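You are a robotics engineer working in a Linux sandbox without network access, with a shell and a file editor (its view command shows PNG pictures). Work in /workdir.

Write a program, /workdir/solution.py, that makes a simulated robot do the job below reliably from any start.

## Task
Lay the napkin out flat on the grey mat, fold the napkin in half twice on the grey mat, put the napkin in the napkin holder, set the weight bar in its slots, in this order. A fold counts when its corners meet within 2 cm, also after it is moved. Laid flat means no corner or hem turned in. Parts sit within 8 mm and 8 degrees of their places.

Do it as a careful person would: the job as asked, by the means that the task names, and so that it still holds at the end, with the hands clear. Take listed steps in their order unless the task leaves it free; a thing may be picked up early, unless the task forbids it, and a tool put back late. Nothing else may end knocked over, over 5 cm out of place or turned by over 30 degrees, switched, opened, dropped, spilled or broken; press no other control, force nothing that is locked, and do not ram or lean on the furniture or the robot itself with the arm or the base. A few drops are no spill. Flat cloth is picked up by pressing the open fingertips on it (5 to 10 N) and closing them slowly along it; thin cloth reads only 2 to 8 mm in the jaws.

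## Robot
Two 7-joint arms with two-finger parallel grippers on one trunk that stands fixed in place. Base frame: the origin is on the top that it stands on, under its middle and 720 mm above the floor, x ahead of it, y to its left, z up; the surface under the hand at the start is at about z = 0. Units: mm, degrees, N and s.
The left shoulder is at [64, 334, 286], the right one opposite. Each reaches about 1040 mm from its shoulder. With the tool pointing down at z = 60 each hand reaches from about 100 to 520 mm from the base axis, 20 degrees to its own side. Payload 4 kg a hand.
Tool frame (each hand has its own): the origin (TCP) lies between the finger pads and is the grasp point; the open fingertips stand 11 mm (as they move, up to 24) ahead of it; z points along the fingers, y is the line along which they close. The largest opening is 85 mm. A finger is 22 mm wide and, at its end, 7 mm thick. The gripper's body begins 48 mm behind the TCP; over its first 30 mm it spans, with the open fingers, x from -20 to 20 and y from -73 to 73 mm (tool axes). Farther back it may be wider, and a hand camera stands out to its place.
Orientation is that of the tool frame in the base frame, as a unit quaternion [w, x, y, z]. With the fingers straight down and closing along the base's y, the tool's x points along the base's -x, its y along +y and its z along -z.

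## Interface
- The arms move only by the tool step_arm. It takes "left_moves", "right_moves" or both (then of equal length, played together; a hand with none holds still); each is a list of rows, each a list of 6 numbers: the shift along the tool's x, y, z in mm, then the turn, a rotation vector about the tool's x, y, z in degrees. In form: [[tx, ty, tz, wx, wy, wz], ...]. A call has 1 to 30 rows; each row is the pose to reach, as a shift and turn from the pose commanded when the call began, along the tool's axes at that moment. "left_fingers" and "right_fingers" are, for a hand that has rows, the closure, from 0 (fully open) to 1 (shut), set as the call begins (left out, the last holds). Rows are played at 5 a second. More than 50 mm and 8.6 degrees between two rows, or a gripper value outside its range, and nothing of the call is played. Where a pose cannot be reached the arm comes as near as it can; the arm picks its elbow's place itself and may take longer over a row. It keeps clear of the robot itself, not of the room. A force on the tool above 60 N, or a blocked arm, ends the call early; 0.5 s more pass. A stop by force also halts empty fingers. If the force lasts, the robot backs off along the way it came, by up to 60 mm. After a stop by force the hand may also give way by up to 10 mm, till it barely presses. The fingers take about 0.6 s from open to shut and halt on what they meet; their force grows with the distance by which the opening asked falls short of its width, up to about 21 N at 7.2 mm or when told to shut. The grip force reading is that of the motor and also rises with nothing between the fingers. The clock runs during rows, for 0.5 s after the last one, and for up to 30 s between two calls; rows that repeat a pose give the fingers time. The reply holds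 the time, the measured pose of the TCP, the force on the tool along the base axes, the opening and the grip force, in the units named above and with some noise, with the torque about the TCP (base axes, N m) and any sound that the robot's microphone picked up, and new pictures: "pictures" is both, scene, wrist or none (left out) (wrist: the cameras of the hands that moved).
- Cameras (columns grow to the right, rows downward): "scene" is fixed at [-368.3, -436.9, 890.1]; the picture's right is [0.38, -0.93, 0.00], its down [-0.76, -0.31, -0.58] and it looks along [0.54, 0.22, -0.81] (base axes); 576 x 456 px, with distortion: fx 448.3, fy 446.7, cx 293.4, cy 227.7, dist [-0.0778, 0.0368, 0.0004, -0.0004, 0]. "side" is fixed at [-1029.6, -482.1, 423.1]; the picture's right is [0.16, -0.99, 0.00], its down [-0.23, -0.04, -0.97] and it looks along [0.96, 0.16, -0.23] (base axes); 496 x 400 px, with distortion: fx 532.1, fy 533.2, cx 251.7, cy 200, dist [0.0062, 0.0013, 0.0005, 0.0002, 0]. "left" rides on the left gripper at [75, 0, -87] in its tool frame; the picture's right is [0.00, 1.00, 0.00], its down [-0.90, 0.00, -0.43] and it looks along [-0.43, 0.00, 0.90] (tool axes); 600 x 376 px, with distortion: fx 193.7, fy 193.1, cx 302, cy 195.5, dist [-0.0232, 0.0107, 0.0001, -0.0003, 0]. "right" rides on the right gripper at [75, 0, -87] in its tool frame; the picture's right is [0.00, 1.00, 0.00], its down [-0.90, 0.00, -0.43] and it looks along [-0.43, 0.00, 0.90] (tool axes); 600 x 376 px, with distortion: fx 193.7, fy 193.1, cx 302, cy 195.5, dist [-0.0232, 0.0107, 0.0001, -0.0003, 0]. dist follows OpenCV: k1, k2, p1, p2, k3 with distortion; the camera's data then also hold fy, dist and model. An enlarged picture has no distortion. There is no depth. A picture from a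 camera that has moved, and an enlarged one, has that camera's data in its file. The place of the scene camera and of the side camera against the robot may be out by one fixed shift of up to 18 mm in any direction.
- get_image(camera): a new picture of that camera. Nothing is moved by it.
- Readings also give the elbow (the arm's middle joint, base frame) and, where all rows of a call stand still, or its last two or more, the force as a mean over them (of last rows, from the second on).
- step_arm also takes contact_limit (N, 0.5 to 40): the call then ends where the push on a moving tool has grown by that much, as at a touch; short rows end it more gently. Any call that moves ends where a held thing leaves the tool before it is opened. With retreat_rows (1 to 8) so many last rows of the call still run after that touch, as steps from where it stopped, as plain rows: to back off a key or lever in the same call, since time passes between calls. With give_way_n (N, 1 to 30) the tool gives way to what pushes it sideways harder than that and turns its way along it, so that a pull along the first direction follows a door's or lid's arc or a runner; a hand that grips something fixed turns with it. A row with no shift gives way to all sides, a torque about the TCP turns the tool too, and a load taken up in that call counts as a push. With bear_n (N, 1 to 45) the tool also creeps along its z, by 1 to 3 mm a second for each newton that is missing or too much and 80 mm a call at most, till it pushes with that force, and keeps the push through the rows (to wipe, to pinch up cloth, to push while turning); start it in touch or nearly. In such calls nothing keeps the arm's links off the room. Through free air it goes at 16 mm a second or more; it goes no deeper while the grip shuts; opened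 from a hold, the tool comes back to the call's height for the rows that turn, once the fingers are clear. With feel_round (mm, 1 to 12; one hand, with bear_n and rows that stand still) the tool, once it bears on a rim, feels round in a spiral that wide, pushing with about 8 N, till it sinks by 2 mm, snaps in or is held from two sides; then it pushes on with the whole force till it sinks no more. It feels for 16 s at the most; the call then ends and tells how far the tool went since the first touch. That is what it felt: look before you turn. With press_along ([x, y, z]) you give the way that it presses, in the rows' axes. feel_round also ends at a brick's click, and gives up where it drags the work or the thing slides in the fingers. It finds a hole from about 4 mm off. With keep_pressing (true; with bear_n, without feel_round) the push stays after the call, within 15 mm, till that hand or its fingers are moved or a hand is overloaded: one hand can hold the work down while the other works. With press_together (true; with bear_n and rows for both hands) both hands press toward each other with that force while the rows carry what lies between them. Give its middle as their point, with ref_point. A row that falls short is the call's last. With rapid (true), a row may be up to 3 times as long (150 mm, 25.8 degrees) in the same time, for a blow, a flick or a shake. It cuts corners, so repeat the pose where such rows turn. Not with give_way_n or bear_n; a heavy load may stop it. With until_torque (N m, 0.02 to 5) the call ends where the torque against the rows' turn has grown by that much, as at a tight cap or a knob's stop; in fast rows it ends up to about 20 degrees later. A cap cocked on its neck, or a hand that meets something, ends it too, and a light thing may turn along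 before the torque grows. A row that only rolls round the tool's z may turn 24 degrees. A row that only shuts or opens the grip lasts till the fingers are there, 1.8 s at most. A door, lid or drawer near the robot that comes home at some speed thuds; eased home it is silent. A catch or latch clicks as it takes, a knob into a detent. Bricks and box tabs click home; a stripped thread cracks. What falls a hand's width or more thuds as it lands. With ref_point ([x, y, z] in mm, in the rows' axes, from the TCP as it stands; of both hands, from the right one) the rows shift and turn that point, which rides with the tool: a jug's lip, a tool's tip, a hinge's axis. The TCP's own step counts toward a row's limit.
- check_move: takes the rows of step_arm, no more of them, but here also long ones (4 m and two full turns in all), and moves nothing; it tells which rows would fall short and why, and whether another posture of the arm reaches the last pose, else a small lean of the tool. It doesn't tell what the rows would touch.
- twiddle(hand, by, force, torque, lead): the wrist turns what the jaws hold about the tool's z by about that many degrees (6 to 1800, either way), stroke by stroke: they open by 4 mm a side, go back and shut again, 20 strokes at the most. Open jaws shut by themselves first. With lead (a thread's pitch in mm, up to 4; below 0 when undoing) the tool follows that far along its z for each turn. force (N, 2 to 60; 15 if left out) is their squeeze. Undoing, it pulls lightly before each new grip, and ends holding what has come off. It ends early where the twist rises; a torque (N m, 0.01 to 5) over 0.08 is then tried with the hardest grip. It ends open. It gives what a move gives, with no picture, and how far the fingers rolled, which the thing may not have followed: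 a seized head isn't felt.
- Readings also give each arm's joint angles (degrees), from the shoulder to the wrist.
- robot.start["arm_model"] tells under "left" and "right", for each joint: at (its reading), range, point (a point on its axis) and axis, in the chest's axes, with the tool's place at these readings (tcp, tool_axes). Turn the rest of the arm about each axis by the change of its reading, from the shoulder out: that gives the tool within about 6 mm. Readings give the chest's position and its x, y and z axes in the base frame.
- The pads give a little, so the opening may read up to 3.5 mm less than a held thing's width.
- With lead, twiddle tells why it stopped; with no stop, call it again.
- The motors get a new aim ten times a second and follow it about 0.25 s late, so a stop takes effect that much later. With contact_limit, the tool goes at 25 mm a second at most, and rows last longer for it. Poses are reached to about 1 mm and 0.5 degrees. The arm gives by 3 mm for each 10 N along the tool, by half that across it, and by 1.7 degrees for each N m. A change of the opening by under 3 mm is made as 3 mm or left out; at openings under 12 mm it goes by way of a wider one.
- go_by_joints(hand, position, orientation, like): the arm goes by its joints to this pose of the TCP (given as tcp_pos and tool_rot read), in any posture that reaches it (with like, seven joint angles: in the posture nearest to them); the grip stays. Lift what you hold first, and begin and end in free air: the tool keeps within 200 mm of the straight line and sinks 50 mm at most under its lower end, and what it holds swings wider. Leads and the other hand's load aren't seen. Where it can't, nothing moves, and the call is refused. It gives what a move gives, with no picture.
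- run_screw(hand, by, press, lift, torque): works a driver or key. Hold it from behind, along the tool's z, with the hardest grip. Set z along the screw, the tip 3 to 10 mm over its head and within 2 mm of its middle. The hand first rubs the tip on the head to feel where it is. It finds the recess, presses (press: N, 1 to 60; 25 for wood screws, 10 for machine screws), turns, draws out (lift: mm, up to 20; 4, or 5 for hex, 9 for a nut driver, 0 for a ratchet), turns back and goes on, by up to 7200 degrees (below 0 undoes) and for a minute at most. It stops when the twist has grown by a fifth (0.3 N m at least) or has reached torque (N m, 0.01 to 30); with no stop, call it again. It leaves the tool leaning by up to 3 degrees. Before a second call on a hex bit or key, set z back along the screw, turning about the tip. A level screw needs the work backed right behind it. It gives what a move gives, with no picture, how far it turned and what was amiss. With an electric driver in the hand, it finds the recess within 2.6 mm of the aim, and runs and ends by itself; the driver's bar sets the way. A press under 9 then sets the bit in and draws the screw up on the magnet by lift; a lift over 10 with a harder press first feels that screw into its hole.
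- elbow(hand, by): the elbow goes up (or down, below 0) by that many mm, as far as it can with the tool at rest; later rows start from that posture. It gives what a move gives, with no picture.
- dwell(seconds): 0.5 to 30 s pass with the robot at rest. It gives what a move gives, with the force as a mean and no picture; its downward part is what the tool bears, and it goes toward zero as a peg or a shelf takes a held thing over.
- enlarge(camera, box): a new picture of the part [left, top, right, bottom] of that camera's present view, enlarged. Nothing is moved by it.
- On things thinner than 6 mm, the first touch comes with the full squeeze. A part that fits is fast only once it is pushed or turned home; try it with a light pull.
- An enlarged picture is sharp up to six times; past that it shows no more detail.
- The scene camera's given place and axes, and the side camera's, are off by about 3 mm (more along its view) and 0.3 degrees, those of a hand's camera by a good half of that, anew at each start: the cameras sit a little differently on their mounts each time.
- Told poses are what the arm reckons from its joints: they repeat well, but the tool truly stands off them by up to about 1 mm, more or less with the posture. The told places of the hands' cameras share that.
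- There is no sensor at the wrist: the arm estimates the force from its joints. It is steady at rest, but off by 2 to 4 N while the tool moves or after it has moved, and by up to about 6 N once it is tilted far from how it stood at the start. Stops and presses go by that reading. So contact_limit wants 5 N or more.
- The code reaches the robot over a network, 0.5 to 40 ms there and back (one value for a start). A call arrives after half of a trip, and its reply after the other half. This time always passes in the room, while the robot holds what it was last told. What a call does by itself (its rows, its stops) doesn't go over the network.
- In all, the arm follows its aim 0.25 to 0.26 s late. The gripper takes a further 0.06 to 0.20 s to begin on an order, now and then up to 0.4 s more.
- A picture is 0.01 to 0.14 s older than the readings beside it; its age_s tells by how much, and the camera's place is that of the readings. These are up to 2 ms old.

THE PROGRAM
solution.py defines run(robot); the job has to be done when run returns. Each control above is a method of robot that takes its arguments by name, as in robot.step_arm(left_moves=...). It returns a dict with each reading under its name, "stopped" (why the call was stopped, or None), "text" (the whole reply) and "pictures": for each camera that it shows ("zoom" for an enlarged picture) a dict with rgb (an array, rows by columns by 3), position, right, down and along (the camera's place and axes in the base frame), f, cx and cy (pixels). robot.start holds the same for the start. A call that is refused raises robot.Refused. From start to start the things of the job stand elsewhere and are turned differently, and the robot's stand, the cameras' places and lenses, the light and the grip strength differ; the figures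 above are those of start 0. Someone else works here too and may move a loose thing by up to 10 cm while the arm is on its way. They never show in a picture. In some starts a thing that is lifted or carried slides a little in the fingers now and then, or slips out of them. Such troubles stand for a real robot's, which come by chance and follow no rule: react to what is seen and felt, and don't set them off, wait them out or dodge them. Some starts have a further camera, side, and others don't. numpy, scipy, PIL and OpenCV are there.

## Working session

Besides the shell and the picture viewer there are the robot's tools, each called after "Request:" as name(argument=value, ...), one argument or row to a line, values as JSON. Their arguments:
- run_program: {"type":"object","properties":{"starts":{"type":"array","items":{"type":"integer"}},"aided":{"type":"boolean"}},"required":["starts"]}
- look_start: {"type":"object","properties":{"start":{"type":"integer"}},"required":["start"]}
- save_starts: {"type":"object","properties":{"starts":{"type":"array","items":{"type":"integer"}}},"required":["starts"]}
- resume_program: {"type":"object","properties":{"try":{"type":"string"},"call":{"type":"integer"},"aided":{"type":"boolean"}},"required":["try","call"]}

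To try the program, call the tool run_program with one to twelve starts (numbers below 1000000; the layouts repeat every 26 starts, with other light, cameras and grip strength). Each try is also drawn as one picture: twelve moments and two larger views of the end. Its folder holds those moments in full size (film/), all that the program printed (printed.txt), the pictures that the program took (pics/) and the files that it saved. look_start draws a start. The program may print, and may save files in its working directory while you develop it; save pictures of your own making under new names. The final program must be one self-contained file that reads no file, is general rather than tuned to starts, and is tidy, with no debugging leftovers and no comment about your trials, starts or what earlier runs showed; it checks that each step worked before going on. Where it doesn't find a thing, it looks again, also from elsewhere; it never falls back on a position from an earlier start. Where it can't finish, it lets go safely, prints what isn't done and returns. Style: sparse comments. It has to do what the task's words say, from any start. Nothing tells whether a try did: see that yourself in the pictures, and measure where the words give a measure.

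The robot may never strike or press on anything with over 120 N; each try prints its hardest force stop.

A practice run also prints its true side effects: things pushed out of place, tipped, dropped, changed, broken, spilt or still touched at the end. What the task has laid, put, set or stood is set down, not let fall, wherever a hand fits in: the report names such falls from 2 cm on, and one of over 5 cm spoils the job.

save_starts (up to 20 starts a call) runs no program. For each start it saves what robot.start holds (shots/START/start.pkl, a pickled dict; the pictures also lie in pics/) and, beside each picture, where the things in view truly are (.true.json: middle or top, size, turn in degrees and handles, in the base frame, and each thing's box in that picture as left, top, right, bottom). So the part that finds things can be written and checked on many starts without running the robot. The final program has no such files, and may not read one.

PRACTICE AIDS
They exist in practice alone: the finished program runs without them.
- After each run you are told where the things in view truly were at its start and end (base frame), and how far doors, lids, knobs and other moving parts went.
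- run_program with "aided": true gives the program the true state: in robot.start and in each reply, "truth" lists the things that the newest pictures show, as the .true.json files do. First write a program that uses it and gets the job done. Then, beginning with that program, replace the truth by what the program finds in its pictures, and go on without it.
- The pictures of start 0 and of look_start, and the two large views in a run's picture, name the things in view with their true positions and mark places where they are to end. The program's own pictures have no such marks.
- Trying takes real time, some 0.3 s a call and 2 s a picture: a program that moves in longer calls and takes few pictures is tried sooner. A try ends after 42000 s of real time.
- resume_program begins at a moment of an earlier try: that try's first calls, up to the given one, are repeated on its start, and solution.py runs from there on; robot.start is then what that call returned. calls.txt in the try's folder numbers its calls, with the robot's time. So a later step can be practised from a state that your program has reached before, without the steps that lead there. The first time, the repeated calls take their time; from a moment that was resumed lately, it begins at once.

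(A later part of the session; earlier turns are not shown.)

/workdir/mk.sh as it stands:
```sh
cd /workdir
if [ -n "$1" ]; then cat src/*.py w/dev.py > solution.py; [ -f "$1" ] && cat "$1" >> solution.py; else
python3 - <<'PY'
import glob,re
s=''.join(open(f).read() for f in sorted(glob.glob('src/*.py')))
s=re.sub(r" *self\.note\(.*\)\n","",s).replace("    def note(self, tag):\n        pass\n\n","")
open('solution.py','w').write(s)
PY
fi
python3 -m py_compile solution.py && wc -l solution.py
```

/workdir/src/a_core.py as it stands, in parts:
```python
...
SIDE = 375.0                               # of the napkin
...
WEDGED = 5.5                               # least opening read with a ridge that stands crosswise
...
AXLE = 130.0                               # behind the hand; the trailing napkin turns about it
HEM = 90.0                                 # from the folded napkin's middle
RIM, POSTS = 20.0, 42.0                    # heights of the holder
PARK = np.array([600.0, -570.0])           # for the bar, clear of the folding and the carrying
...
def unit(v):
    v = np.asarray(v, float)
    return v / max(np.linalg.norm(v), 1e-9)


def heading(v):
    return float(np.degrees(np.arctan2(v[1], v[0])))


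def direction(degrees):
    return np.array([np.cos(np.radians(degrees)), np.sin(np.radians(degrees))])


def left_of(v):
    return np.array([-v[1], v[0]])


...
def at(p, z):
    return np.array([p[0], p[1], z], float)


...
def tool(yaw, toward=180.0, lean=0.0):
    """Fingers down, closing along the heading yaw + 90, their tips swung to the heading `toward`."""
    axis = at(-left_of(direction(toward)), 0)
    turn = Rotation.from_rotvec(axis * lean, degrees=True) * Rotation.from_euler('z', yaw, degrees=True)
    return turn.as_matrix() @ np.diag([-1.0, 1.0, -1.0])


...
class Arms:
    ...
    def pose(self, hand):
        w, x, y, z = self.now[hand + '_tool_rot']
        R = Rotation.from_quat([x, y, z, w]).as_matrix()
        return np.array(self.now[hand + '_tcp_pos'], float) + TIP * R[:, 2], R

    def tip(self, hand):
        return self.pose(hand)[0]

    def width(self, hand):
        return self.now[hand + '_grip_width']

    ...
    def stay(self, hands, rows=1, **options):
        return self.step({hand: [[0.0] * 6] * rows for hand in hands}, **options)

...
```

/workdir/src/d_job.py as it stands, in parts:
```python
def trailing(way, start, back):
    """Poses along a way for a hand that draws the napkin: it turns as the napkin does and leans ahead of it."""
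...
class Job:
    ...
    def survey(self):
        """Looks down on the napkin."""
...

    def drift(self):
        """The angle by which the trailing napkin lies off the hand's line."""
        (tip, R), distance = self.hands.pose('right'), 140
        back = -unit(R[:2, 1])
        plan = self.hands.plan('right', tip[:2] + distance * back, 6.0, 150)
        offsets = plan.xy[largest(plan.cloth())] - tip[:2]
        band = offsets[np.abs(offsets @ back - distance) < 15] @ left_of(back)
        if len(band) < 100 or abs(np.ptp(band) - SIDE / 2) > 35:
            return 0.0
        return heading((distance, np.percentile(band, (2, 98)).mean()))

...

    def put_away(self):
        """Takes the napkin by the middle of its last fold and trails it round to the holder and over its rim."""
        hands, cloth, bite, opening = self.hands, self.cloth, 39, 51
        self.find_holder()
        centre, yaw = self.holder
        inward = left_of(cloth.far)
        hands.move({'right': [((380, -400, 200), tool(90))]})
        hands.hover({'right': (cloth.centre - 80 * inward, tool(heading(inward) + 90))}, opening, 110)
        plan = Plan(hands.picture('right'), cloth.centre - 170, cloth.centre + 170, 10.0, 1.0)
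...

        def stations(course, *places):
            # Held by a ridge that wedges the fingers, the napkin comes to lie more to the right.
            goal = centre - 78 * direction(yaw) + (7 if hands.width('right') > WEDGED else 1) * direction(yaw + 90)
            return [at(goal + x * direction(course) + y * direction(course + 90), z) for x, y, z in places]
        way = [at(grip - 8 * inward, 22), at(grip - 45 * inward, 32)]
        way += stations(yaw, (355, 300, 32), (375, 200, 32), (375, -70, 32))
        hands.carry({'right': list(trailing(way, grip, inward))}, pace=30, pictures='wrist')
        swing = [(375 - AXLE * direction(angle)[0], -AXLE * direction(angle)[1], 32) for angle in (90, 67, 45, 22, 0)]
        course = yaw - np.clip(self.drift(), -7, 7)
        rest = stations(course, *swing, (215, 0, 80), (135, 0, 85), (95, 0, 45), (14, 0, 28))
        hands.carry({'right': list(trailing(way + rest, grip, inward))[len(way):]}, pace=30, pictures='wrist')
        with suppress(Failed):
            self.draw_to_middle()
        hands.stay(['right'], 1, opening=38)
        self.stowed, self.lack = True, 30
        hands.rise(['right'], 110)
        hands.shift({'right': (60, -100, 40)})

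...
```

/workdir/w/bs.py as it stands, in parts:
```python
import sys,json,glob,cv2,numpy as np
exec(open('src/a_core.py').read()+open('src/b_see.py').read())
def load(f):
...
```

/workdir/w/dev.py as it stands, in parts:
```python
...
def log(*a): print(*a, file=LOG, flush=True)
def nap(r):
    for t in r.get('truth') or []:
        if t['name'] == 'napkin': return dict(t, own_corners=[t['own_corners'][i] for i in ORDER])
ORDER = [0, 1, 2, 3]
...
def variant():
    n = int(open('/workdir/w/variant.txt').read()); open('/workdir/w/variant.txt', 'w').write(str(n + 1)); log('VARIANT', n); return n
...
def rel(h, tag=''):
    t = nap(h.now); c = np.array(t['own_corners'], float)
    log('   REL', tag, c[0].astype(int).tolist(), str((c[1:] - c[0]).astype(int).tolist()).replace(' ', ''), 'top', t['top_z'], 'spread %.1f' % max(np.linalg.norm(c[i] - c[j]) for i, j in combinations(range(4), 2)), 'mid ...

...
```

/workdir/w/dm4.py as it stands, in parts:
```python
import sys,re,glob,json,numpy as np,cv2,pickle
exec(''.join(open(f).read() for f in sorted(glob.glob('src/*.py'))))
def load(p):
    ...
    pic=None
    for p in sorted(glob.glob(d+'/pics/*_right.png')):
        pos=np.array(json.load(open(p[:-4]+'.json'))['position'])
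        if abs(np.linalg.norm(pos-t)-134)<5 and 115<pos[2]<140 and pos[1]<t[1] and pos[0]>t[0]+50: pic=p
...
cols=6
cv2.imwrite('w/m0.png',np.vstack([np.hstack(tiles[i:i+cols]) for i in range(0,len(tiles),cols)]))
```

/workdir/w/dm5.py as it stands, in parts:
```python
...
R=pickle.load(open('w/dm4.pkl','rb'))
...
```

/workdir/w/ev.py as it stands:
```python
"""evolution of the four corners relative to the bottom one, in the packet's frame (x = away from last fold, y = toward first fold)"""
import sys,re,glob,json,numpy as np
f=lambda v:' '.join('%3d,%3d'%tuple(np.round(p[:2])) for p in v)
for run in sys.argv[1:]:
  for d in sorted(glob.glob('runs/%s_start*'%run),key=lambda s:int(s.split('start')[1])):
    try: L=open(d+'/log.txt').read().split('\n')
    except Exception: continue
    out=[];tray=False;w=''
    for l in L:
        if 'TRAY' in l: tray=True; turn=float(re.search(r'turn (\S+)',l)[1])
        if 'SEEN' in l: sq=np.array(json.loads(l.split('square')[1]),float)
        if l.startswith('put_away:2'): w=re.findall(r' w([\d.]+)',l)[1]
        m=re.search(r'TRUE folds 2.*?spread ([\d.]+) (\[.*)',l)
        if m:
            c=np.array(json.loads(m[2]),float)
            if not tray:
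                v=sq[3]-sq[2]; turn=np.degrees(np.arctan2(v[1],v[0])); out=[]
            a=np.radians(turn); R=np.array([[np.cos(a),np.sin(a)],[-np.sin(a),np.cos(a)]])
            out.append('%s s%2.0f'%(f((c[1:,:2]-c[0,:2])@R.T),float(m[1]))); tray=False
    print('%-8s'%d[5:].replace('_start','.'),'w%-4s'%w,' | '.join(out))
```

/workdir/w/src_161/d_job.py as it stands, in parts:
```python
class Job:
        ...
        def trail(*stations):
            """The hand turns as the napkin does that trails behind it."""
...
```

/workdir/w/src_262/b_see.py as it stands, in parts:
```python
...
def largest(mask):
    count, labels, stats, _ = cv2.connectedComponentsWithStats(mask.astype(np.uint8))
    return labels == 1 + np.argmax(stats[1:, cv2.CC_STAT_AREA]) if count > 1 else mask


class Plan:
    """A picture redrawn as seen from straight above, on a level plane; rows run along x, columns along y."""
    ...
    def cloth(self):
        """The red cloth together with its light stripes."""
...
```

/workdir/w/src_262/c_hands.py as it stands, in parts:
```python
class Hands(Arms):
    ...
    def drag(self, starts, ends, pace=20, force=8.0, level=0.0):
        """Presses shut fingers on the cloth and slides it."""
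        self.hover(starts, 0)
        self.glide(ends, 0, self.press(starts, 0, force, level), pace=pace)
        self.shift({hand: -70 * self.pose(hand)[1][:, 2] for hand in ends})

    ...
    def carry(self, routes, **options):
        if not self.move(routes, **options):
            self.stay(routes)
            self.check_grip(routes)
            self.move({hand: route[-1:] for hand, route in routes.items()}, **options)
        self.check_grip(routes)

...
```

```bash
cd /workdir && cp w/src_262/*.py src/ && python3 - <<'E'
p='src/d_job.py'; s=open(p).read()
a=s.index("    def drift(self):"); b=s.index("    def put_away(self):")
s=s[:a]+'''    def trail(self):
        """The angle by which the trailing napkin lies off the hand's line, and how far its hem lags."""
        (tip, R), distance = self.hands.pose('right'), 140
        back = -unit(R[:2, 1])
        plan = self.hands.plan('right', tip[:2] + distance * back, 6.0, 150)
        behind, aside = np.array([back, left_of(back)]) @ (plan.xy[largest(plan.cloth())] - tip[:2]).T
        across, along = aside[np.abs(behind - distance) < 15], behind[(np.abs(aside + 50) < 20) & (behind > 100)]
        if len(across) < 100 or len(along) < 100 or abs(np.ptp(across) - SIDE / 2) > 35:
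            return 0.0, TRAIL
        lag = np.clip(2 * along.mean() - 100, TRAIL - 14, TRAIL + 18)
        return np.clip(heading((distance, np.percentile(across, (2, 98)).mean())), -7, 7), lag

'''+s[b:]
old=s[s.index("\n        def stations(course, *places):"):s.index("        hands.stay(['right'], 1, opening=38)")]
new='''
        def stations(goal, course, *places):
            return [at(goal + x * direction(course) + y * direction(course + 90), z) for x, y, z in places]
        way = [at(grip - 8 * inward, 22), at(grip - 45 * inward, 32)]
        way += stations(centre, yaw, (277, 302, 32), (297, 202, 32), (297, -68, 32))
        hands.carry({'right': list(trailing(way, grip, inward))}, pace=30, pictures='wrist')
        drift, lag = self.trail()
        # Held by a ridge that wedges the fingers, the napkin comes to lie farther on and more to the right.
        ahead, aside = (8.5, 6.3) if hands.width('right') > WEDGED else (2, 1.7)
        goal = centre + (ahead - lag / 2) * direction(yaw) + aside * direction(yaw + 90)
        swing = [(375 - AXLE * direction(angle)[0], -AXLE * direction(angle)[1], 32) for angle in (67, 45, 22, 0)]
        rest = stations(goal, yaw - drift, *swing, (215, 0, 80), (135, 0, 85), (95, 0, 45), (0, 0, 27))
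        hands.carry({'right': list(trailing(way + rest, grip, inward))[len(way):]}, pace=30)
'''.replace("(67, 45, 22, 0)","(90, 67, 45, 22, 0)")
s=s.replace(old,new)
open(p,'w').write(s)
p='src/a_core.py'; s=open(p).read()
s=s.replace("RIM, POSTS =","TRAIL = 162.0                              # from the hand to the trailing hem\nRIM, POSTS =")
open(p,'w').write(s)
E
python3 w/f2.py 240 258 264 | cut -c1-200
```

```text
264.261 w2.0 held 27, 25 len342 | c3 6 | tip -37 -42 y -2,-23,-23,  4 z33 | open y -1,-18,-17 z30| end y -1, -8, -7,  5
264.296 w1.9 held 21, 18 len341 | c3 6 | tip -35 -41 y -1,-24,-25,  6 z30 | open y -1,-18,-18 z29| end y -1,-10, -7,  6
258.287 w2.0 held 25, 22 len345 | c3 4 | tip -38 -44 y  0,-25,-27,  4 z34 | open y  0,-16,-18 z37| end y  0, -4, -4,  4
264.270 w2.1 held 23, 20 len337 | c3 6 | tip -34 -40 y -2,-22,-23,  5 z32 | open y -1,-18,-18 z31| end y -1, -7, -4,  5
258.281 w2.0 held 22, 25 len347 | c3 1 | tip -38 -44 y -4,-27,-25, -4 z32 | open y -4,-22,-19 z31| end y -4,-13, -6, -3
240.241 w1.9 held 26, 26 len342 | c3 0 | tip -37 -43 y -5,-25,-24, -5 z32 | open y -5,-21,-21 z34| end y -5, -9, -6, -4
240.247 w2.0 held 32, 30 len339 | c3 1 | tip -41 -42 y -3,-25,-26, -2 z40 | open y -3,-23,-25 z40| end y -3, -7, -4, -2
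258.278 w2.0 held 27, 26 len342 | c3 3 | tip -38 -42 y -4,-23,-23, -1 z34 | open y -3,-16,-16 z34| end y -3, -5, -3,  0
258.280 w1.9 held 26, 26 len344 | c3 1 | tip -37 -41 y -5,-25,-24, -4 z33 | open y -5,-19,-18 z32| end y -5, -9, -5, -4
240.243 w2.0 held 23, 24 len345 | c3 4 | tip -38 -44 y -3,-26,-25,  1 z32 | open y -3,-19,-19 z37| end y -3, -8, -2,  1
240.242 w2.1 held 25, 26 len343 | c3 2 | tip -39 -44 y-10,-27,-26, -7 z33 | open y -9,-22,-22 z34| end y -9,-10, -6, -6
240.246 w2.0 held 26, 27 len344 | c3 2 | tip -38 -44 y -8,-26,-25, -5 z34 | open y -5,-21,-19 z34| end y -5, -7, -2, -2
258.276 w2.0 held 26, 25 len344 | c3 5 | tip -37 -43 y -7,-23,-23, -2 z34 | open y -7,-17,-16 z35| end y -7, -5, -4, -2
264.260 w2.0 held 27, 25 len342 | c3 4 | tip -38 -40 y -5,-22,-23,  0 z36 | open y -5,-15,-16 z38| end y -5, -2, -2,  0
264.289 w2.0 held 25, 29 len344 | c3 2 | tip -41 -46 y  0,-28,-27,  1 z37 | open y  0,-20,-17 z39| end y  0, -4,  3,  2
264.290 w2.0 held 27, 27 len342 | c3 5 | tip -35 -45 y -5,-20,-20,  0 z35 | open y -5,-16,-16 z35| end y -5, -4, -2,  0
258.284 w2.1 held 27, 24 len344 | c3 6 | tip -35 -41 y -5,-20,-22,  0 z36 | open y -5,-15,-18 z38| end y -5, -1, -1,  1
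240.244 w2.0 held 29, 29 len342 | c3 2 | tip -35 -42 y -1,-20,-20,  1 z39 | open y  0,-13,-14 z41| end y  0,  1,  5,  1
240.245 w2.0 held 25, 26 len341 | c3 4 | tip -33 -35 y  0,-21,-20,  4 z33 | open y  0, -9,-11 z37| end y  0,  3,  6,  4
258.279 w2.0 held 27, 25 len344 | c3 6 | tip -34 -41 y -3,-20,-20,  3 z35 | open y -3,-12,-13 z36| end y -3,  1,  3,  4
258.285 w2.0 held 24, 23 len341 | c3 6 | tip -32 -38 y -9,-20,-20, -4 z32 | open y -7,-12,-13 z35| end y -7, -1,  0, -1
240.251 w2.0 held 25, 26 len343 | c3 1 | tip -36 -40 y  0,-24,-23,  2 z38 | open y  0,-14,-13 z42| end y  0,  3,  8,  1
264.272 w2.0 held 22, 25 len341 | c3 8 | tip -32 -39 y -8,-20,-19,  0 z31 | open y -6,-13,-10 z32| end y -6, -3,  2,  3
240.249 w2.1 held 27, 28 len341 | c3 1 | tip -34 -41 y  0,-20,-20,  2 z39 | open y  0,-14,-13 z42| end y  0,  4,  9,  1
258.282 w2.1 held 23, 26 len344 | c3 3 | tip -36 -44 y  0,-23,-21,  3 z36 | open y  0,-14,-11 z39| end y  0,  0,  9,  3
264.203 w1.9 held 23, 26 len346 | c3 4 | tip -34 -43 y  0,-22,-20,  4 z38 | open y  0,-17,-14 z40| end y  0,  0,  9,  4
264.291 w2.0 held 28, 31 len340 | c3 2 | tip -37 -47 y  0,-23,-21,  1 z38 | open y  0,-17,-14 z40| end y  0,  0, 10,  1
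240.248 w2.0 held 28, 29 len344 | c3 2 | tip -38 -46 y  0,-24,-23,  2 z40 | open y  0,-15,-13 z44| end y  0,  4, 11,  3
264.229 w2.0 held 27, 28 len341 | c3 4 | tip -34 -38 y  8,-20,-20, 13 z35 | open y  8,-10, -9 z41| end y  8,  9, 20, 12
258.283 w1.9 held 26, 26 len343 | c3 4 | tip -33 -39 y  1,-20,-20,  5 z37 | open y  1,-10, -7 z42| end y  1,  8, 16,  4
264.298 w1.9 held 32, 31 len338 | c3 7 | tip -32 -40 y  2,-16,-17,  8 z41 | open y  2, -8, -8 z46| end y  2, 12, 18,  8
240.240 w2.1 held 24, 25 len343 | c3 3 | tip -31 -35 y  7,-19,-18, 10 z32 | open y  6,-21,-20 z46| end y  6, 20, 25,  9
240.250 w2.0 held 23, 29 len346 | c3 -7 | tip -39 -42 y  2,-27,-24,-10 z32 | open y  2,-34,-33 z47| end y  2, 13, 21, -9
264.199 w2.0 held 30, 30 len340 | c3 3 | tip -35 -44 y  1,-20,-19,  5 z38 | open y  1, -9, -8 z42| end y  1,  9, 20,  5
258.286 w2.0 held 26, 27 len342 | c3 7 | tip -30 -36 y  6,-17,-16, 13 z33 | open y  5, -6, -6 z40| end y  5, 12, 25, 12
```

```bash
cd /workdir && python3 w/ev.py 216 224 240 258 264 | cut -d'|' -f1 | awk '{s=$0; sub(/.* s ?/,"",s); print s+0, $0}' | sort -n | cut -d' ' -f2- | paste - - 
```

```text
264.260  w2.3    3, -2   3, -4   5, -2 s 5 	216.186  w2.8   -4, -3   3, -4   3, -3 s 8 
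258.276  w2.4    2,  4   3,  3   5, -1 s 8 	258.279  w2.4    4, -3   6, -3   7, -4 s 8 
216.182  w2.3   -5, -4  -6, -6   2, -4 s 9 	224.224  w2.4    1, -3   5, -6   1, -7 s 9 
240.241  w2.4   -4, -1  -1, -5   1, -5 s 9 	240.242  w2.3   -1, -1   3,  0   3, -4 s 9 
240.244  w2.5    1,  2   5, -4   1, -5 s 9 	258.284  w2.4    4,  4   4,  1   6, -3 s 9 
258.287  w2.3   -4,  3  -4,  1   4,  1 s 9 	216.177  w2.4   -7, -4  -5, -3   1, -4 s10 
216.183  w2.4    1,  3   6, -1   2, -3 s10 	216.190  w2.4   -3, -5   4, -2   4, -2 s10 
216.191  w2.7   -2, -4   0, -3   2, -6 s10 	224.217  w2.6   -2, -4   7, -4   3, -8 s10 
224.227  w2.8   -6, -3   0, -2   2, -6 s10 	240.246  w2.3   -2,  2   3,  3   3, -4 s10 
258.285  w2.3    6, -4   7, -7   6, -6 s10 	264.272  w2.4    3, -5   8, -5   9, -3 s10 
264.289  w2.3   -4, -8   3, -7   2, -7 s10 	264.290  w2.3    1,  4   3,  1   5, -1 s10 
216.184  w2.3   -7,  3   1,  3   1, -3 s11 	216.187  w2.5   -1, -4   6, -6   1, -7 s11 
240.245  w2.3    3, -4   6, -2   4, -4 s11 	240.249  w2.3    4, -1   9, -4   1, -5 s11 
258.278  w2.6   -2,  0   0,  0   3, -4 s11 	264.203  w2.4    0, -7   9, -5   4, -6 s11 
216.185  w2.4   -3, -8   5,-10  -1, -8 s12 	216.192  w2.4    3,  2  11, -5   5, -5 s12 
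240.248  w2.9    4, -4  11, -4   3, -4 s12 	240.251  w2.8    3, -6   8, -8   1, -7 s12 
264.291  w5.6    0, -8  10, -6   1, -7 s12 	216.189  w2.5   -5, -6   8, -6   0, -6 s13 
224.220  w2.5   -4,  1  -2,  1   4, -3 s13 	258.280  w2.4   -4,  4   0,  4   1, -2 s13 
216.188  w2.7    2, -7  11, -8   1, -9 s14 	224.223  w2.3    2,-10   9,-10   1,-10 s14 
224.226  w2.5   -4, -2   0, -3   4, -7 s14 	240.243  w2.7   -5, -3   1, -2   4, -5 s14 
258.281  w2.3   -9,-10  -2,-10   1, -7 s14 	264.229  w2.3    1, -3  12, -6   4, -5 s14 
224.210  w2.3   -3, -6  -3, -8   5, -6 s15 	224.219  w2.7    2, -7  10,-10   2, -9 s15 
258.282  w2.7    0,-12   9,-12   3, -6 s15 	240.247  w2.3   -4,  9  -1,  3   1, -4 s16 
264.270  w2.1   -6,  2  -3, -1   6, -6 s16 	264.298  w2.9   10,  6  16, -1   6, -2 s16 
224.218  w2.2   -3,-11   8,-14   3,-10 s17 	224.225  w2.3   -4, -5  -6,-10   1,-10 s17 
258.283  w2.4    7, -2  15, -7   3, -4 s17 	264.261  w2.4   -7,  3  -6, -1   6, -3 s17 
224.221  w2.3   12, -2  16, -9   2, -6 s18 	224.222  w2.9  -11,  0   4,  4  -4,-11 s18 
264.199  w2.4    8,  0  19, -5   4, -3 s19 	264.296  w1.6   -9,  3  -6,  0   7, -3 s20 
240.240  w2.3   14, -7  19, -9   3, -3 s21 	258.286  w2.3    7, -8  20,-10   7, -4 s22 
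240.250  w2.4   11,  2  19,  2  -9, 18 s33 	258.277  w     
```

```bash
cd /workdir && cat > w/f3.py <<'E'
import sys,re,glob,json,numpy as np
rows=[]
for run in sys.argv[1:]:
  for d in sorted(glob.glob('runs/%s_start*'%run)):
    try: L=open(d+'/log.txt').read().split('\n')
    except Exception: continue
    sq=[];res=None
    for l in L:
        if 'TRAY' in l: break
        if 'SEEN' in l: sq.append(np.array(json.loads(l.split('square')[1]),float))
        m=re.search(r'TRUE folds 2.*?spread ([\d.]+) (\[.*)',l)
        if m: res=(np.array(json.loads(m[2]),float),float(m[1]),sq[-2],sq[-1])
    if not res: continue
    c,s,a,b=res
    rows.append((b[3,1]-a[3,1],c[1:3,1].max()-c[[0,3],1].min(),s,b[3,1]-b[2,1],b[2,1]-(a[3,1]+a[2,1])/2,b[0,1]-a[0,1],d[5:].replace('_start','.')))
for r in sorted(rows)[-22:]: print('moved %3d true over %3d s%3.0f len %d fold-mid %3d near %3d %s'%r)
R=np.array([r[:6] for r in rows]); print(R[:,3].mean(),R[:,3].std())
for r in sorted(rows)[:-22]:
    if r[1]>9 or r[3]>188: print('   moved %3d true over %3d s%3.0f len %d fold-mid %3d near %3d %s'%r)
E
python3 w/f3.py 216 224 240 258 264; for d in 258_start286 240_start240 264_start296 264_start199 264_start261; do echo $d $(grep enlarge runs/$d/calls.txt | tail -1); done
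```

```text
moved -10 true over  -3 s 15 len 174 fold-mid   6 near  13 224.210
moved  -9 true over   9 s 11 len 190 fold-mid  -7 near  14 240.249
moved  -9 true over   9 s 14 len 187 fold-mid  -5 near  18 224.223
moved  -8 true over   6 s 12 len 190 fold-mid  -7 near  13 216.185
moved  -7 true over   8 s 12 len 189 fold-mid  -6 near  16 240.251
moved  -7 true over   9 s 15 len 191 fold-mid  -6 near  22 258.282
moved  -5 true over  10 s 15 len 191 fold-mid  -7 near  15 224.219
moved  -5 true over  15 s 17 len 188 fold-mid  -2 near  19 258.283
moved  -4 true over  11 s 12 len 192 fold-mid  -6 near  14 240.248
moved  -4 true over  11 s 14 len 185 fold-mid   3 near  18 216.188
moved  -4 true over  16 s 16 len 191 fold-mid -11 near  10 264.298
moved  -3 true over   7 s 18 len 188 fold-mid   0 near   2 224.222
moved  -3 true over   8 s 13 len 190 fold-mid  -3 near  18 216.189
moved  -3 true over  11 s 12 len 190 fold-mid   0 near  12 216.192
moved  -1 true over   7 s 10 len 189 fold-mid   1 near   9 224.217
moved  -1 true over  12 s 14 len 194 fold-mid  -2 near  17 264.229
moved  -1 true over  19 s 19 len 191 fold-mid  -2 near  22 264.199
moved   1 true over  20 s 22 len 187 fold-mid   4 near  23 258.286
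moved   2 true over   9 s 17 len 189 fold-mid   3 near  15 224.218
moved   2 true over  16 s 18 len 185 fold-mid   6 near  22 224.221
moved   4 true over  19 s 21 len 191 fold-mid   4 near  24 240.240
moved  12 true over  30 s 33 len 188 fold-mid  14 near  19 240.250
187.54237288135593 4.005597921461554
   moved -21 true over   3 s 10 len 191 fold-mid -19 near  -8 240.246
   moved -21 true over   8 s 10 len 189 fold-mid -18 near  13 264.272
   moved -19 true over  -5 s  9 len 190 fold-mid -19 near  -3 216.182
   moved -19 true over   1 s 11 len 189 fold-mid -18 near -11 216.184
   moved -17 true over   3 s 10 len 189 fold-mid -13 near   7 264.289
   moved -16 true over  -3 s 16 len 192 fold-mid -16 near  -6 264.270
   moved -16 true over  -2 s 14 len 189 fold-mid -15 near  -3 258.281
   moved -16 true over   0 s 10 len 190 fold-mid -13 near  -7 224.227
   moved -15 true over   1 s 14 len 191 fold-mid -13 near  -6 240.243
   moved -15 true over   5 s  9 len 189 fold-mid -12 near  15 240.244
   moved -13 true over  -6 s 20 len 193 fold-mid -16 near  -6 264.296
   moved -13 true over  10 s 12 len 190 fold-mid -10 near  15 264.291
   moved -12 true over  -4 s  9 len 192 fold-mid -14 near  -3 258.287
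   moved -12 true over   6 s 11 len 190 fold-mid -10 near  14 216.187
   moved -11 true over   9 s 11 len 192 fold-mid  -8 near   9 264.203
   moved -10 true over  -6 s 17 len 191 fold-mid -16 near  -6 264.261
258_start286 119 233.1 s enlarge
240_start240 127 250.5 s enlarge
264_start296 135 262.6 s enlarge
264_start199 126 253.1 s enlarge
264_start261 116 230.4 s enlarge
```

```bash
cd /workdir && cat > w/e39.py <<'E'

NOTES = ()
VARS = eval(open('/workdir/w/vars.txt').read())
def run(robot):
    job = Job(robot); h = job.hands; job.mat = 0; job.folds = 2
    cloth = job.survey(); c = np.array(nap(h.now)['own_corners']); z = np.argsort(c[:, 2]); ORDER[:] = [z[0], z[3], z[2], z[1]]
    rel(h, 'start')
    corner, onward, inward = cloth.square[3], left_of(cloth.far), -cloth.far
    for back, inn, length, force in VARS[variant() % len(VARS)]:
        start = corner - back * onward + inn * inward
        h.drag({'left': (start, tool(90))}, {'left': (start + length * onward, tool(90))}, 5, force, 4.0)
        h.stay(['left'], pictures='wrist'); rel(h, str((back, inn, length, force)))
    job.survey()
E
echo 0 > w/variant.txt; echo "[[(75,48,-10,4.5),(75,48,-10,4.5)],[(75,48,-10,4.5),(75,48,-10,4.5)],[(45,35,-10,6),(45,35,-10,6)],[(45,35,-10,6),(45,35,-10,6)]]" > w/vars.txt; sh mk.sh w/e39.py
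```

```text
1548 solution.py
```

Request:
resume_program(
  try="258_start286",
  call=119,
  aided=true,
)

```text
start 286: the program ran to its end; ended at 253 s after 21 calls; force stops 0; side effects: none; picture: runs/265_start286/film.png
truly, at the start (base frame, mm): napkin middle [184.0, -89.0, 10.0], its own corners [[99.0, 96.0, 8.0], [20.0, -163.0, 1.0], [156.0, -241.0, 4.0], [326.0, 29.0, 2.0]], 57% lying open; grey mat top [182.0, -180.0, 0.0], turned -90.0 degrees; napkin holder top [100.0, -580.0, 4.0], turned -90.0 degrees; weight bar middle [299.0, -519.0, 17.0], turned -112.0 degrees; napkin holder middle [100.0, -580.0, 21.0], turned -90.0 degrees
truly, at the end (base frame, mm): napkin middle [309.0, -28.0, 4.0], its own corners [[398.0, 47.0, 1.0], [407.0, 53.0, 5.0], [407.0, 66.0, 2.0], [402.0, 54.0, 2.0]], 27% lying open; grey mat top [182.0, -180.0, 0.0], turned -90.0 degrees; napkin holder top [100.0, -580.0, 4.0], turned -90.0 degrees; weight bar middle [598.0, -571.0, 17.0], turned 90.0 degrees; napkin holder middle [100.0, -580.0, 21.0], turned -90.0 degrees
```

Request:
resume_program(
  try="240_start240",
  call=127,
  aided=true,
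)

```text
start 240: the program ran to its end; ended at 270 s after 20 calls; force stops 0; side effects: none; picture: runs/266_start240/film.png
truly, at the start (base frame, mm): napkin middle [223.0, -140.0, 10.0], its own corners [[77.0, 4.0, 1.0], [87.0, -268.0, 1.0], [228.0, -286.0, 1.0], [293.0, 24.0, 1.0]], 55% lying open; grey mat top [182.0, -180.0, 0.0], turned -90.0 degrees; napkin holder top [100.0, -580.0, 4.0], turned -90.0 degrees; weight bar middle [298.0, -495.0, 17.0], turned -94.0 degrees; napkin holder middle [100.0, -580.0, 21.0], turned -90.0 degrees
truly, at the end (base frame, mm): napkin middle [312.0, -12.0, 4.0], its own corners [[397.0, 67.0, 1.0], [404.0, 81.0, 2.0], [406.0, 86.0, 1.0], [400.0, 70.0, 2.0]], 28% lying open; grey mat top [182.0, -180.0, 0.0], turned -90.0 degrees; napkin holder top [100.0, -580.0, 4.0], turned -90.0 degrees; weight bar middle [601.0, -570.0, 17.0], turned 90.0 degrees; napkin holder middle [100.0, -580.0, 21.0], turned -90.0 degrees
```

Request:
resume_program(
  try="258_start286",
  call=119,
  aided=true,
)

```text
start 286: the program ran to its end; ended at 252 s after 20 calls; force stops 0; side effects: none; picture: runs/267_start286/film.png
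truly, at the start (base frame, mm): napkin middle [184.0, -89.0, 10.0], its own corners [[99.0, 96.0, 8.0], [20.0, -163.0, 1.0], [156.0, -241.0, 4.0], [326.0, 29.0, 2.0]], 57% lying open; grey mat top [182.0, -180.0, 0.0], turned -90.0 degrees; napkin holder top [100.0, -580.0, 4.0], turned -90.0 degrees; weight bar middle [299.0, -519.0, 17.0], turned -112.0 degrees; napkin holder middle [100.0, -580.0, 21.0], turned -90.0 degrees
truly, at the end (base frame, mm): napkin middle [308.0, -26.0, 4.0], its own corners [[398.0, 48.0, 1.0], [407.0, 55.0, 4.0], [408.0, 67.0, 2.0], [402.0, 55.0, 1.0]], 27% lying open; grey mat top [182.0, -180.0, 0.0], turned -90.0 degrees; napkin holder top [100.0, -580.0, 4.0], turned -90.0 degrees; weight bar middle [598.0, -571.0, 17.0], turned 90.0 degrees; napkin holder middle [100.0, -580.0, 21.0], turned -90.0 degrees
```

Request:
resume_program(
  try="240_start240",
  call=127,
  aided=true,
)

```text
start 240: the program ran to its end; ended at 271 s after 21 calls; force stops 0; side effects: none; picture: runs/268_start240/film.png
truly, at the start (base frame, mm): napkin middle [223.0, -140.0, 10.0], its own corners [[77.0, 4.0, 1.0], [87.0, -268.0, 1.0], [228.0, -286.0, 1.0], [293.0, 24.0, 1.0]], 55% lying open; grey mat top [182.0, -180.0, 0.0], turned -90.0 degrees; napkin holder top [100.0, -580.0, 4.0], turned -90.0 degrees; weight bar middle [298.0, -495.0, 17.0], turned -94.0 degrees; napkin holder middle [100.0, -580.0, 21.0], turned -90.0 degrees
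truly, at the end (base frame, mm): napkin middle [309.0, -17.0, 4.0], its own corners [[397.0, 59.0, 1.0], [406.0, 72.0, 3.0], [407.0, 78.0, 1.0], [401.0, 62.0, 2.0]], 27% lying open; grey mat top [182.0, -180.0, 0.0], turned -90.0 degrees; napkin holder top [100.0, -580.0, 4.0], turned -90.0 degrees; weight bar middle [601.0, -570.0, 17.0], turned 90.0 degrees; napkin holder middle [100.0, -580.0, 21.0], turned -90.0 degrees
```

```bash
cd /workdir && for r in 265 266 267 268; do grep -h "REL\|VARI" runs/${r}_*/log.txt; done
```

```text
   REL start [396, 66, 1] [[8,7,4],[9,20,1],[4,7,0]] top 33.0 spread 22.0 mid [312.0, -14.0, 4.0]
VARIANT 0
   REL (75, 48, -10, 4.5) [397, 57, 1] [[8,7,4],[9,19,1],[4,7,0]] top 33.0 spread 21.0 mid [310.0, -21.0, 4.0]
   REL (75, 48, -10, 4.5) [398, 47, 1] [[9,6,4],[9,19,1],[4,7,1]] top 33.0 spread 21.0 mid [309.0, -28.0, 4.0]
   REL start [397, 67, 1] [[3,3,1],[7,14,1],[9,19,0]] top 33.0 spread 21.0 mid [312.0, -12.0, 4.0]
VARIANT 1
   REL (75, 48, -10, 4.5) [397, 67, 1] [[3,3,1],[7,14,1],[9,19,0]] top 33.0 spread 21.0 mid [312.0, -12.0, 4.0]
   REL (75, 48, -10, 4.5) [397, 67, 1] [[3,3,1],[7,14,1],[9,19,0]] top 33.0 spread 21.0 mid [312.0, -12.0, 4.0]
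   REL start [396, 66, 1] [[8,7,4],[9,20,1],[4,7,0]] top 33.0 spread 22.0 mid [312.0, -14.0, 4.0]
VARIANT 2
   REL (45, 35, -10, 6) [398, 57, 1] [[8,7,4],[9,19,1],[4,7,0]] top 33.0 spread 21.0 mid [310.0, -20.0, 4.0]
   REL (45, 35, -10, 6) [398, 48, 1] [[9,7,3],[10,19,1],[4,7,0]] top 33.0 spread 21.5 mid [308.0, -26.0, 4.0]
   REL start [397, 67, 1] [[3,3,1],[7,14,1],[9,19,0]] top 33.0 spread 21.0 mid [312.0, -12.0, 4.0]
VARIANT 3
   REL (45, 35, -10, 6) [397, 59, 1] [[4,3,1],[9,13,2],[10,19,0]] top 33.0 spread 21.5 mid [309.0, -17.0, 4.0]
   REL (45, 35, -10, 6) [397, 59, 1] [[4,3,1],[9,13,2],[10,19,0]] top 33.0 spread 21.5 mid [309.0, -17.0, 4.0]
```

```bash
cd /workdir; sh mk.sh && cp solution.py w/final_269.py
```

```text
1293 solution.py
```

Request:
run_program(
  starts=[300,301,302,303,304,305,306,307,308,309,310,311],
)

```text
start 300: the program ran to its end; ended at 371 s after 187 calls; force stops 0; side effects: none; picture: runs/269_start300/film.png
truly, at the start (base frame, mm): napkin middle [218.0, -121.0, 11.0], its own corners [[155.0, 64.0, 1.0], [55.0, -190.0, 1.0], [170.0, -231.0, 19.0], [315.0, -20.0, 4.0]], 52% lying open; grey mat top [182.0, -180.0, 0.0], turned -90.0 degrees; napkin holder top [100.0, -580.0, 4.0], turned -90.0 degrees; weight bar middle [280.0, -570.0, 17.0], turned -98.0 degrees; napkin holder middle [100.0, -580.0, 21.0], turned -90.0 degrees
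truly, at the end (base frame, mm): napkin middle [99.0, -580.0, 9.0], its own corners [[191.0, -665.0, 5.0], [183.0, -668.0, 10.0], [188.0, -669.0, 10.0], [191.0, -671.0, 5.0]], 25% lying open; grey mat top [182.0, -180.0, 0.0], turned -90.0 degrees; napkin holder top [100.0, -580.0, 4.0], turned -90.0 degrees; weight bar middle [100.0, -581.0, 35.0], turned -90.0 degrees; napkin holder middle [100.0, -580.0, 21.0], turned -90.0 degrees

start 301: the program ran to its end; ended at 362 s after 191 calls; force stops 0; side effects: none; picture: runs/269_start301/film.png
truly, at the start (base frame, mm): napkin middle [253.0, -35.0, 11.0], its own corners [[91.0, 86.0, 1.0], [154.0, -182.0, 1.0], [311.0, -185.0, 3.0], [283.0, 127.0, 2.0]], 54% lying open; grey mat top [182.0, -180.0, 0.0], turned -90.0 degrees; napkin holder top [100.0, -580.0, 4.0], turned -90.0 degrees; weight bar middle [294.0, -616.0, 17.0], turned -77.0 degrees; napkin holder middle [100.0, -580.0, 21.0], turned -90.0 degrees
truly, at the end (base frame, mm): napkin middle [94.0, -585.0, 8.0], its own corners [[179.0, -681.0, 5.0], [172.0, -676.0, 11.0], [181.0, -676.0, 11.0], [182.0, -684.0, 5.0]], 26% lying open; grey mat top [182.0, -180.0, 0.0], turned -90.0 degrees; napkin holder top [100.0, -580.0, 4.0], turned -90.0 degrees; weight bar middle [100.0, -582.0, 35.0], turned -90.0 degrees; napkin holder middle [100.0, -580.0, 21.0], turned -90.0 degrees

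start 302: the program ran to its end; ended at 489 s after 244 calls; force stops 0; side effects: none; picture: runs/269_start302/film.png
truly, at the start (base frame, mm): napkin middle [270.0, -94.0, 10.0], its own corners [[187.0, 85.0, 1.0], [112.0, -180.0, 1.0], [231.0, -221.0, 9.0], [381.0, 42.0, 1.0]], 54% lying open; grey mat top [182.0, -180.0, 0.0], turned -90.0 degrees; napkin holder top [100.0, -580.0, 4.0], turned -90.0 degrees; weight bar middle [282.0, -525.0, 17.0], turned 96.0 degrees
truly, at the end (base frame, mm): napkin middle [95.0, -584.0, 8.0], its own corners [[182.0, -674.0, 5.0], [180.0, -671.0, 9.0], [189.0, -672.0, 8.0], [185.0, -677.0, 6.0]], 26% lying open; grey mat top [182.0, -180.0, 0.0], turned -90.0 degrees; napkin holder top [100.0, -580.0, 4.0], turned -90.0 degrees; weight bar middle [99.0, -582.0, 35.0], turned 90.0 degrees; napkin holder middle [100.0, -580.0, 21.0], turned -90.0 degrees

start 303: the program ran to its end; ended at 350 s after 178 calls; force stops 0; side effects: none; picture: runs/269_start303/film.png
truly, at the start (base frame, mm): napkin middle [255.0, -62.0, 9.0], its own corners [[172.0, 120.0, 8.0], [97.0, -141.0, 1.0], [232.0, -210.0, 8.0], [345.0, 53.0, 9.0]], 54% lying open; grey mat top [182.0, -180.0, 0.0], turned -90.0 degrees; napkin holder top [100.0, -580.0, 4.0], turned -90.0 degrees; weight bar middle [300.0, -514.0, 17.0], turned -86.0 degrees; napkin holder middle [100.0, -580.0, 21.0], turned -90.0 degrees
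truly, at the end (base frame, mm): napkin middle [104.0, -587.0, 8.0], its own corners [[189.0, -676.0, 5.0], [181.0, -681.0, 9.0], [199.0, -677.0, 11.0], [194.0, -680.0, 6.0]], 26% lying open; grey mat top [182.0, -180.0, 0.0], turned -90.0 degrees; napkin holder top [100.0, -580.0, 4.0], turned -90.0 degrees; weight bar middle [101.0, -580.0, 35.0], turned -90.0 degrees; napkin holder middle [100.0, -580.0, 21.0], turned -90.0 degrees

start 304: the program ran to its end; ended at 425 s after 219 calls; force stops 0; side effects: none; picture: runs/269_start304/film.png
truly, at the start (base frame, mm): napkin middle [263.0, -122.0, 10.0], its own corners [[116.0, 21.0, 1.0], [142.0, -254.0, 1.0], [280.0, -261.0, 6.0], [336.0, 53.0, 28.0]], 55% lying open; grey mat top [182.0, -180.0, 0.0], turned -90.0 degrees; napkin holder top [100.0, -580.0, 4.0], turned -90.0 degrees; weight bar middle [272.0, -606.0, 17.0], turned -97.0 degrees; napkin holder middle [100.0, -580.0, 21.0], turned -90.0 degrees
truly, at the end (base frame, mm): napkin middle [98.0, -586.0, 8.0], its own corners [[191.0, -678.0, 5.0], [177.0, -674.0, 12.0], [190.0, -668.0, 13.0], [188.0, -680.0, 5.0]], 27% lying open; grey mat top [182.0, -180.0, 0.0], turned -90.0 degrees; napkin holder top [100.0, -580.0, 4.0], turned -90.0 degrees; weight bar middle [99.0, -581.0, 35.0], turned -90.0 degrees; napkin holder middle [100.0, -580.0, 21.0], turned -90.0 degrees

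start 305: the program ran to its end; ended at 372 s after 189 calls; force stops 0; side effects: none; picture: runs/269_start305/film.png
truly, at the start (base frame, mm): napkin middle [184.0, -84.0, 11.0], its own corners [[92.0, 95.0, 5.0], [24.0, -170.0, 1.0], [146.0, -222.0, 12.0], [303.0, 55.0, 9.0]], 53% lying open; grey mat top [182.0, -180.0, 0.0], turned -90.0 degrees; napkin holder top [100.0, -580.0, 4.0], turned -90.0 degrees; weight bar middle [279.0, -460.0, 17.0], turned 82.0 degrees; napkin holder middle [100.0, -580.0, 21.0], turned -90.0 degrees
truly, at the end (base frame, mm): napkin middle [98.0, -584.0, 9.0], its own corners [[181.0, -676.0, 5.0], [179.0, -675.0, 10.0], [185.0, -676.0, 8.0], [183.0, -679.0, 6.0]], 25% lying open; grey mat top [182.0, -180.0, 0.0], turned -90.0 degrees; napkin holder top [100.0, -580.0, 4.0], turned -90.0 degrees; weight bar middle [99.0, -581.0, 35.0], turned 90.0 degrees; napkin holder middle [100.0, -580.0, 21.0], turned -90.0 degrees

start 306: the program ran to its end; ended at 394 s after 211 calls; force stops 0; side effects: none; picture: runs/269_start306/film.png
truly, at the start (base frame, mm): napkin middle [206.0, -129.0, 11.0], its own corners [[112.0, 58.0, 1.0], [46.0, -214.0, 1.0], [200.0, -282.0, 4.0], [368.0, 8.0, 4.0]], 58% lying open; grey mat top [182.0, -180.0, 0.0], turned -90.0 degrees; napkin holder top [100.0, -580.0, 4.0], turned -90.0 degrees; weight bar middle [277.0, -476.0, 17.0], turned -90.0 degrees; napkin holder middle [100.0, -580.0, 21.0], turned -90.0 degrees
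truly, at the end (base frame, mm): napkin middle [94.0, -582.0, 8.0], its own corners [[187.0, -667.0, 6.0], [170.0, -672.0, 13.0], [186.0, -665.0, 13.0], [185.0, -679.0, 5.0]], 27% lying open; grey mat top [182.0, -180.0, 0.0], turned -90.0 degrees; napkin holder top [100.0, -580.0, 4.0], turned -90.0 degrees; weight bar middle [100.0, -581.0, 35.0], turned -90.0 degrees; napkin holder middle [100.0, -580.0, 21.0], turned -90.0 degrees

start 307: the program ran to its end; ended at 363 s after 184 calls; force stops 0; side effects: none; picture: runs/269_start307/film.png
truly, at the start (base frame, mm): napkin middle [215.0, -169.0, 11.0], its own corners [[146.0, 22.0, 1.0], [54.0, -237.0, 1.0], [178.0, -331.0, 14.0], [307.0, -50.0, 4.0]], 51% lying open; grey mat top [182.0, -180.0, 0.0], turned -90.0 degrees; napkin holder top [100.0, -580.0, 4.0], turned -90.0 degrees; weight bar middle [275.0, -540.0, 17.0], turned -88.0 degrees; napkin holder middle [100.0, -580.0, 21.0], turned -90.0 degrees
truly, at the end (base frame, mm): napkin middle [100.0, -571.0, 8.0], its own corners [[198.0, -652.0, 5.0], [186.0, -655.0, 10.0], [193.0, -657.0, 10.0], [198.0, -658.0, 5.0]], 25% lying open; grey mat top [182.0, -180.0, 0.0], turned -90.0 degrees; napkin holder top [100.0, -580.0, 4.0], turned -90.0 degrees; weight bar middle [100.0, -581.0, 35.0], turned -90.0 degrees; napkin holder middle [100.0, -580.0, 21.0], turned -90.0 degrees

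start 308: the program ran to its end; ended at 406 s after 210 calls; force stops 0; side effects: none; picture: runs/269_start308/film.png
truly, at the start (base frame, mm): napkin middle [252.0, -140.0, 12.0], its own corners [[91.0, -24.0, 1.0], [150.0, -290.0, 1.0], [294.0, -282.0, 10.0], [325.0, 57.0, 27.0]], 52% lying open; grey mat top [182.0, -180.0, 0.0], turned -90.0 degrees; napkin holder top [100.0, -580.0, 4.0], turned -90.0 degrees; weight bar middle [291.0, -479.0, 17.0], turned -89.0 degrees; napkin holder middle [100.0, -580.0, 21.0], turned -90.0 degrees
truly, at the end (base frame, mm): napkin middle [102.0, -581.0, 8.0], its own corners [[199.0, -662.0, 5.0], [188.0, -668.0, 11.0], [197.0, -667.0, 10.0], [200.0, -667.0, 5.0]], 26% lying open; grey mat top [182.0, -180.0, 0.0], turned -90.0 degrees; napkin holder top [100.0, -580.0, 4.0], turned -90.0 degrees; weight bar middle [99.0, -581.0, 35.0], turned -90.0 degrees; napkin holder middle [100.0, -580.0, 21.0], turned -90.0 degrees

start 309: the program ran to its end; ended at 357 s after 181 calls; force stops 0; side effects: none; picture: runs/269_start309/film.png
truly, at the start (base frame, mm): napkin middle [185.0, -159.0, 10.0], its own corners [[74.0, 9.0, 1.0], [41.0, -262.0, 1.0], [164.0, -279.0, 13.0], [278.0, -26.0, 2.0]], 54% lying open; grey mat top [182.0, -180.0, 0.0], turned -90.0 degrees; napkin holder top [100.0, -580.0, 4.0], turned -90.0 degrees; weight bar middle [272.0, -549.0, 17.0], turned -89.0 degrees
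truly, at the end (base frame, mm): napkin middle [105.0, -584.0, 8.0], its own corners [[193.0, -669.0, 5.0], [190.0, -669.0, 10.0], [207.0, -665.0, 12.0], [207.0, -667.0, 5.0]], 27% lying open; grey mat top [182.0, -180.0, 0.0], turned -90.0 degrees; napkin holder top [100.0, -580.0, 4.0], turned -90.0 degrees; weight bar middle [100.0, -582.0, 35.0], turned -90.0 degrees; napkin holder middle [100.0, -580.0, 21.0], turned -90.0 degrees

start 310: the program ran to its end; ended at 376 s after 187 calls; force stops 0; side effects: none; picture: runs/269_start310/film.png
truly, at the start (base frame, mm): napkin middle [266.0, -130.0, 12.0], its own corners [[101.0, -7.0, 1.0], [161.0, -273.0, 1.0], [314.0, -282.0, 11.0], [296.0, -13.0, 34.0]], 52% lying open; grey mat top [182.0, -180.0, 0.0], turned -90.0 degrees; napkin holder top [100.0, -580.0, 4.0], turned -90.0 degrees; weight bar middle [294.0, -608.0, 17.0], turned -114.0 degrees; napkin holder middle [100.0, -580.0, 21.0], turned -90.0 degrees
truly, at the end (base frame, mm): napkin middle [95.0, -578.0, 8.0], its own corners [[181.0, -670.0, 5.0], [174.0, -670.0, 8.0], [182.0, -672.0, 7.0], [182.0, -674.0, 6.0]], 25% lying open; grey mat top [182.0, -180.0, 0.0], turned -90.0 degrees; napkin holder top [100.0, -580.0, 4.0], turned -90.0 degrees; weight bar middle [100.0, -581.0, 35.0], turned -90.0 degrees; napkin holder middle [100.0, -580.0, 21.0], turned -90.0 degrees

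start 311: the program ran to its end; ended at 374 s after 186 calls; force stops 0; side effects: none; picture: runs/269_start311/film.png
truly, at the start (base frame, mm): napkin middle [247.0, -68.0, 10.0], its own corners [[165.0, 106.0, 1.0], [92.0, -159.0, 2.0], [211.0, -177.0, 2.0], [344.0, 56.0, 4.0]], 53% lying open; grey mat top [182.0, -180.0, 0.0], turned -90.0 degrees; napkin holder top [100.0, -580.0, 4.0], turned -90.0 degrees; weight bar middle [290.0, -459.0, 17.0], turned -103.0 degrees
truly, at the end (base frame, mm): napkin middle [106.0, -579.0, 8.0], its own corners [[192.0, -662.0, 5.0], [192.0, -665.0, 8.0], [210.0, -665.0, 6.0], [207.0, -664.0, 5.0]], 27% lying open; grey mat top [182.0, -180.0, 0.0], turned -90.0 degrees; napkin holder top [100.0, -580.0, 4.0], turned -90.0 degrees; weight bar middle [100.0, -580.0, 35.0], turned -90.0 degrees; napkin holder middle [100.0, -580.0, 21.0], turned -90.0 degrees
```

```bash
cd /workdir; cat > w/trr.py <<'E'
# all tray plans of some tries, corner region
import sys,glob,json,numpy as np,cv2
exec(''.join(open(f).read() for f in sorted(glob.glob('src/*.py'))))
def load(p):
    c=json.load(open(p[:-4]+'.json')); c['rgb']=cv2.imread(p)[...,::-1]; return c
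rows=[]
for d in sys.argv[1:]:
    ims=[]
    for p in sorted(glob.glob('runs/'+d+'/pics/*_right.png')):
        c=json.load(open(p[:-4]+'.json')); pos=np.array(c['position'])
        if abs(pos[0]-215)<10 and abs(pos[2]-300)<10:
            c=load(p); ctr=np.array([100,-530 if int(d.split('start')[1])%26==5 else -580]); P=Plan(c,ctr-125,ctr+124.5,8.0,1.0)
            im=np.clip(P.rgb,0,255).astype(np.uint8)[::-1,::-1,::-1].copy(); cv2.putText(im,d.replace('_start','.')+' %d'%len(ims),(3,244),0,.45,(255,255,255)); ims.append(im)
    rows.append(np.hstack(ims+[ims[0]*0]*(6-len(ims))))
cv2.imwrite('w/m0.png',np.vstack(rows))
E
python3 w/trr.py 269_start303 269_start304 269_start306 269_start309 269_start311
```

```text
(no output)
```

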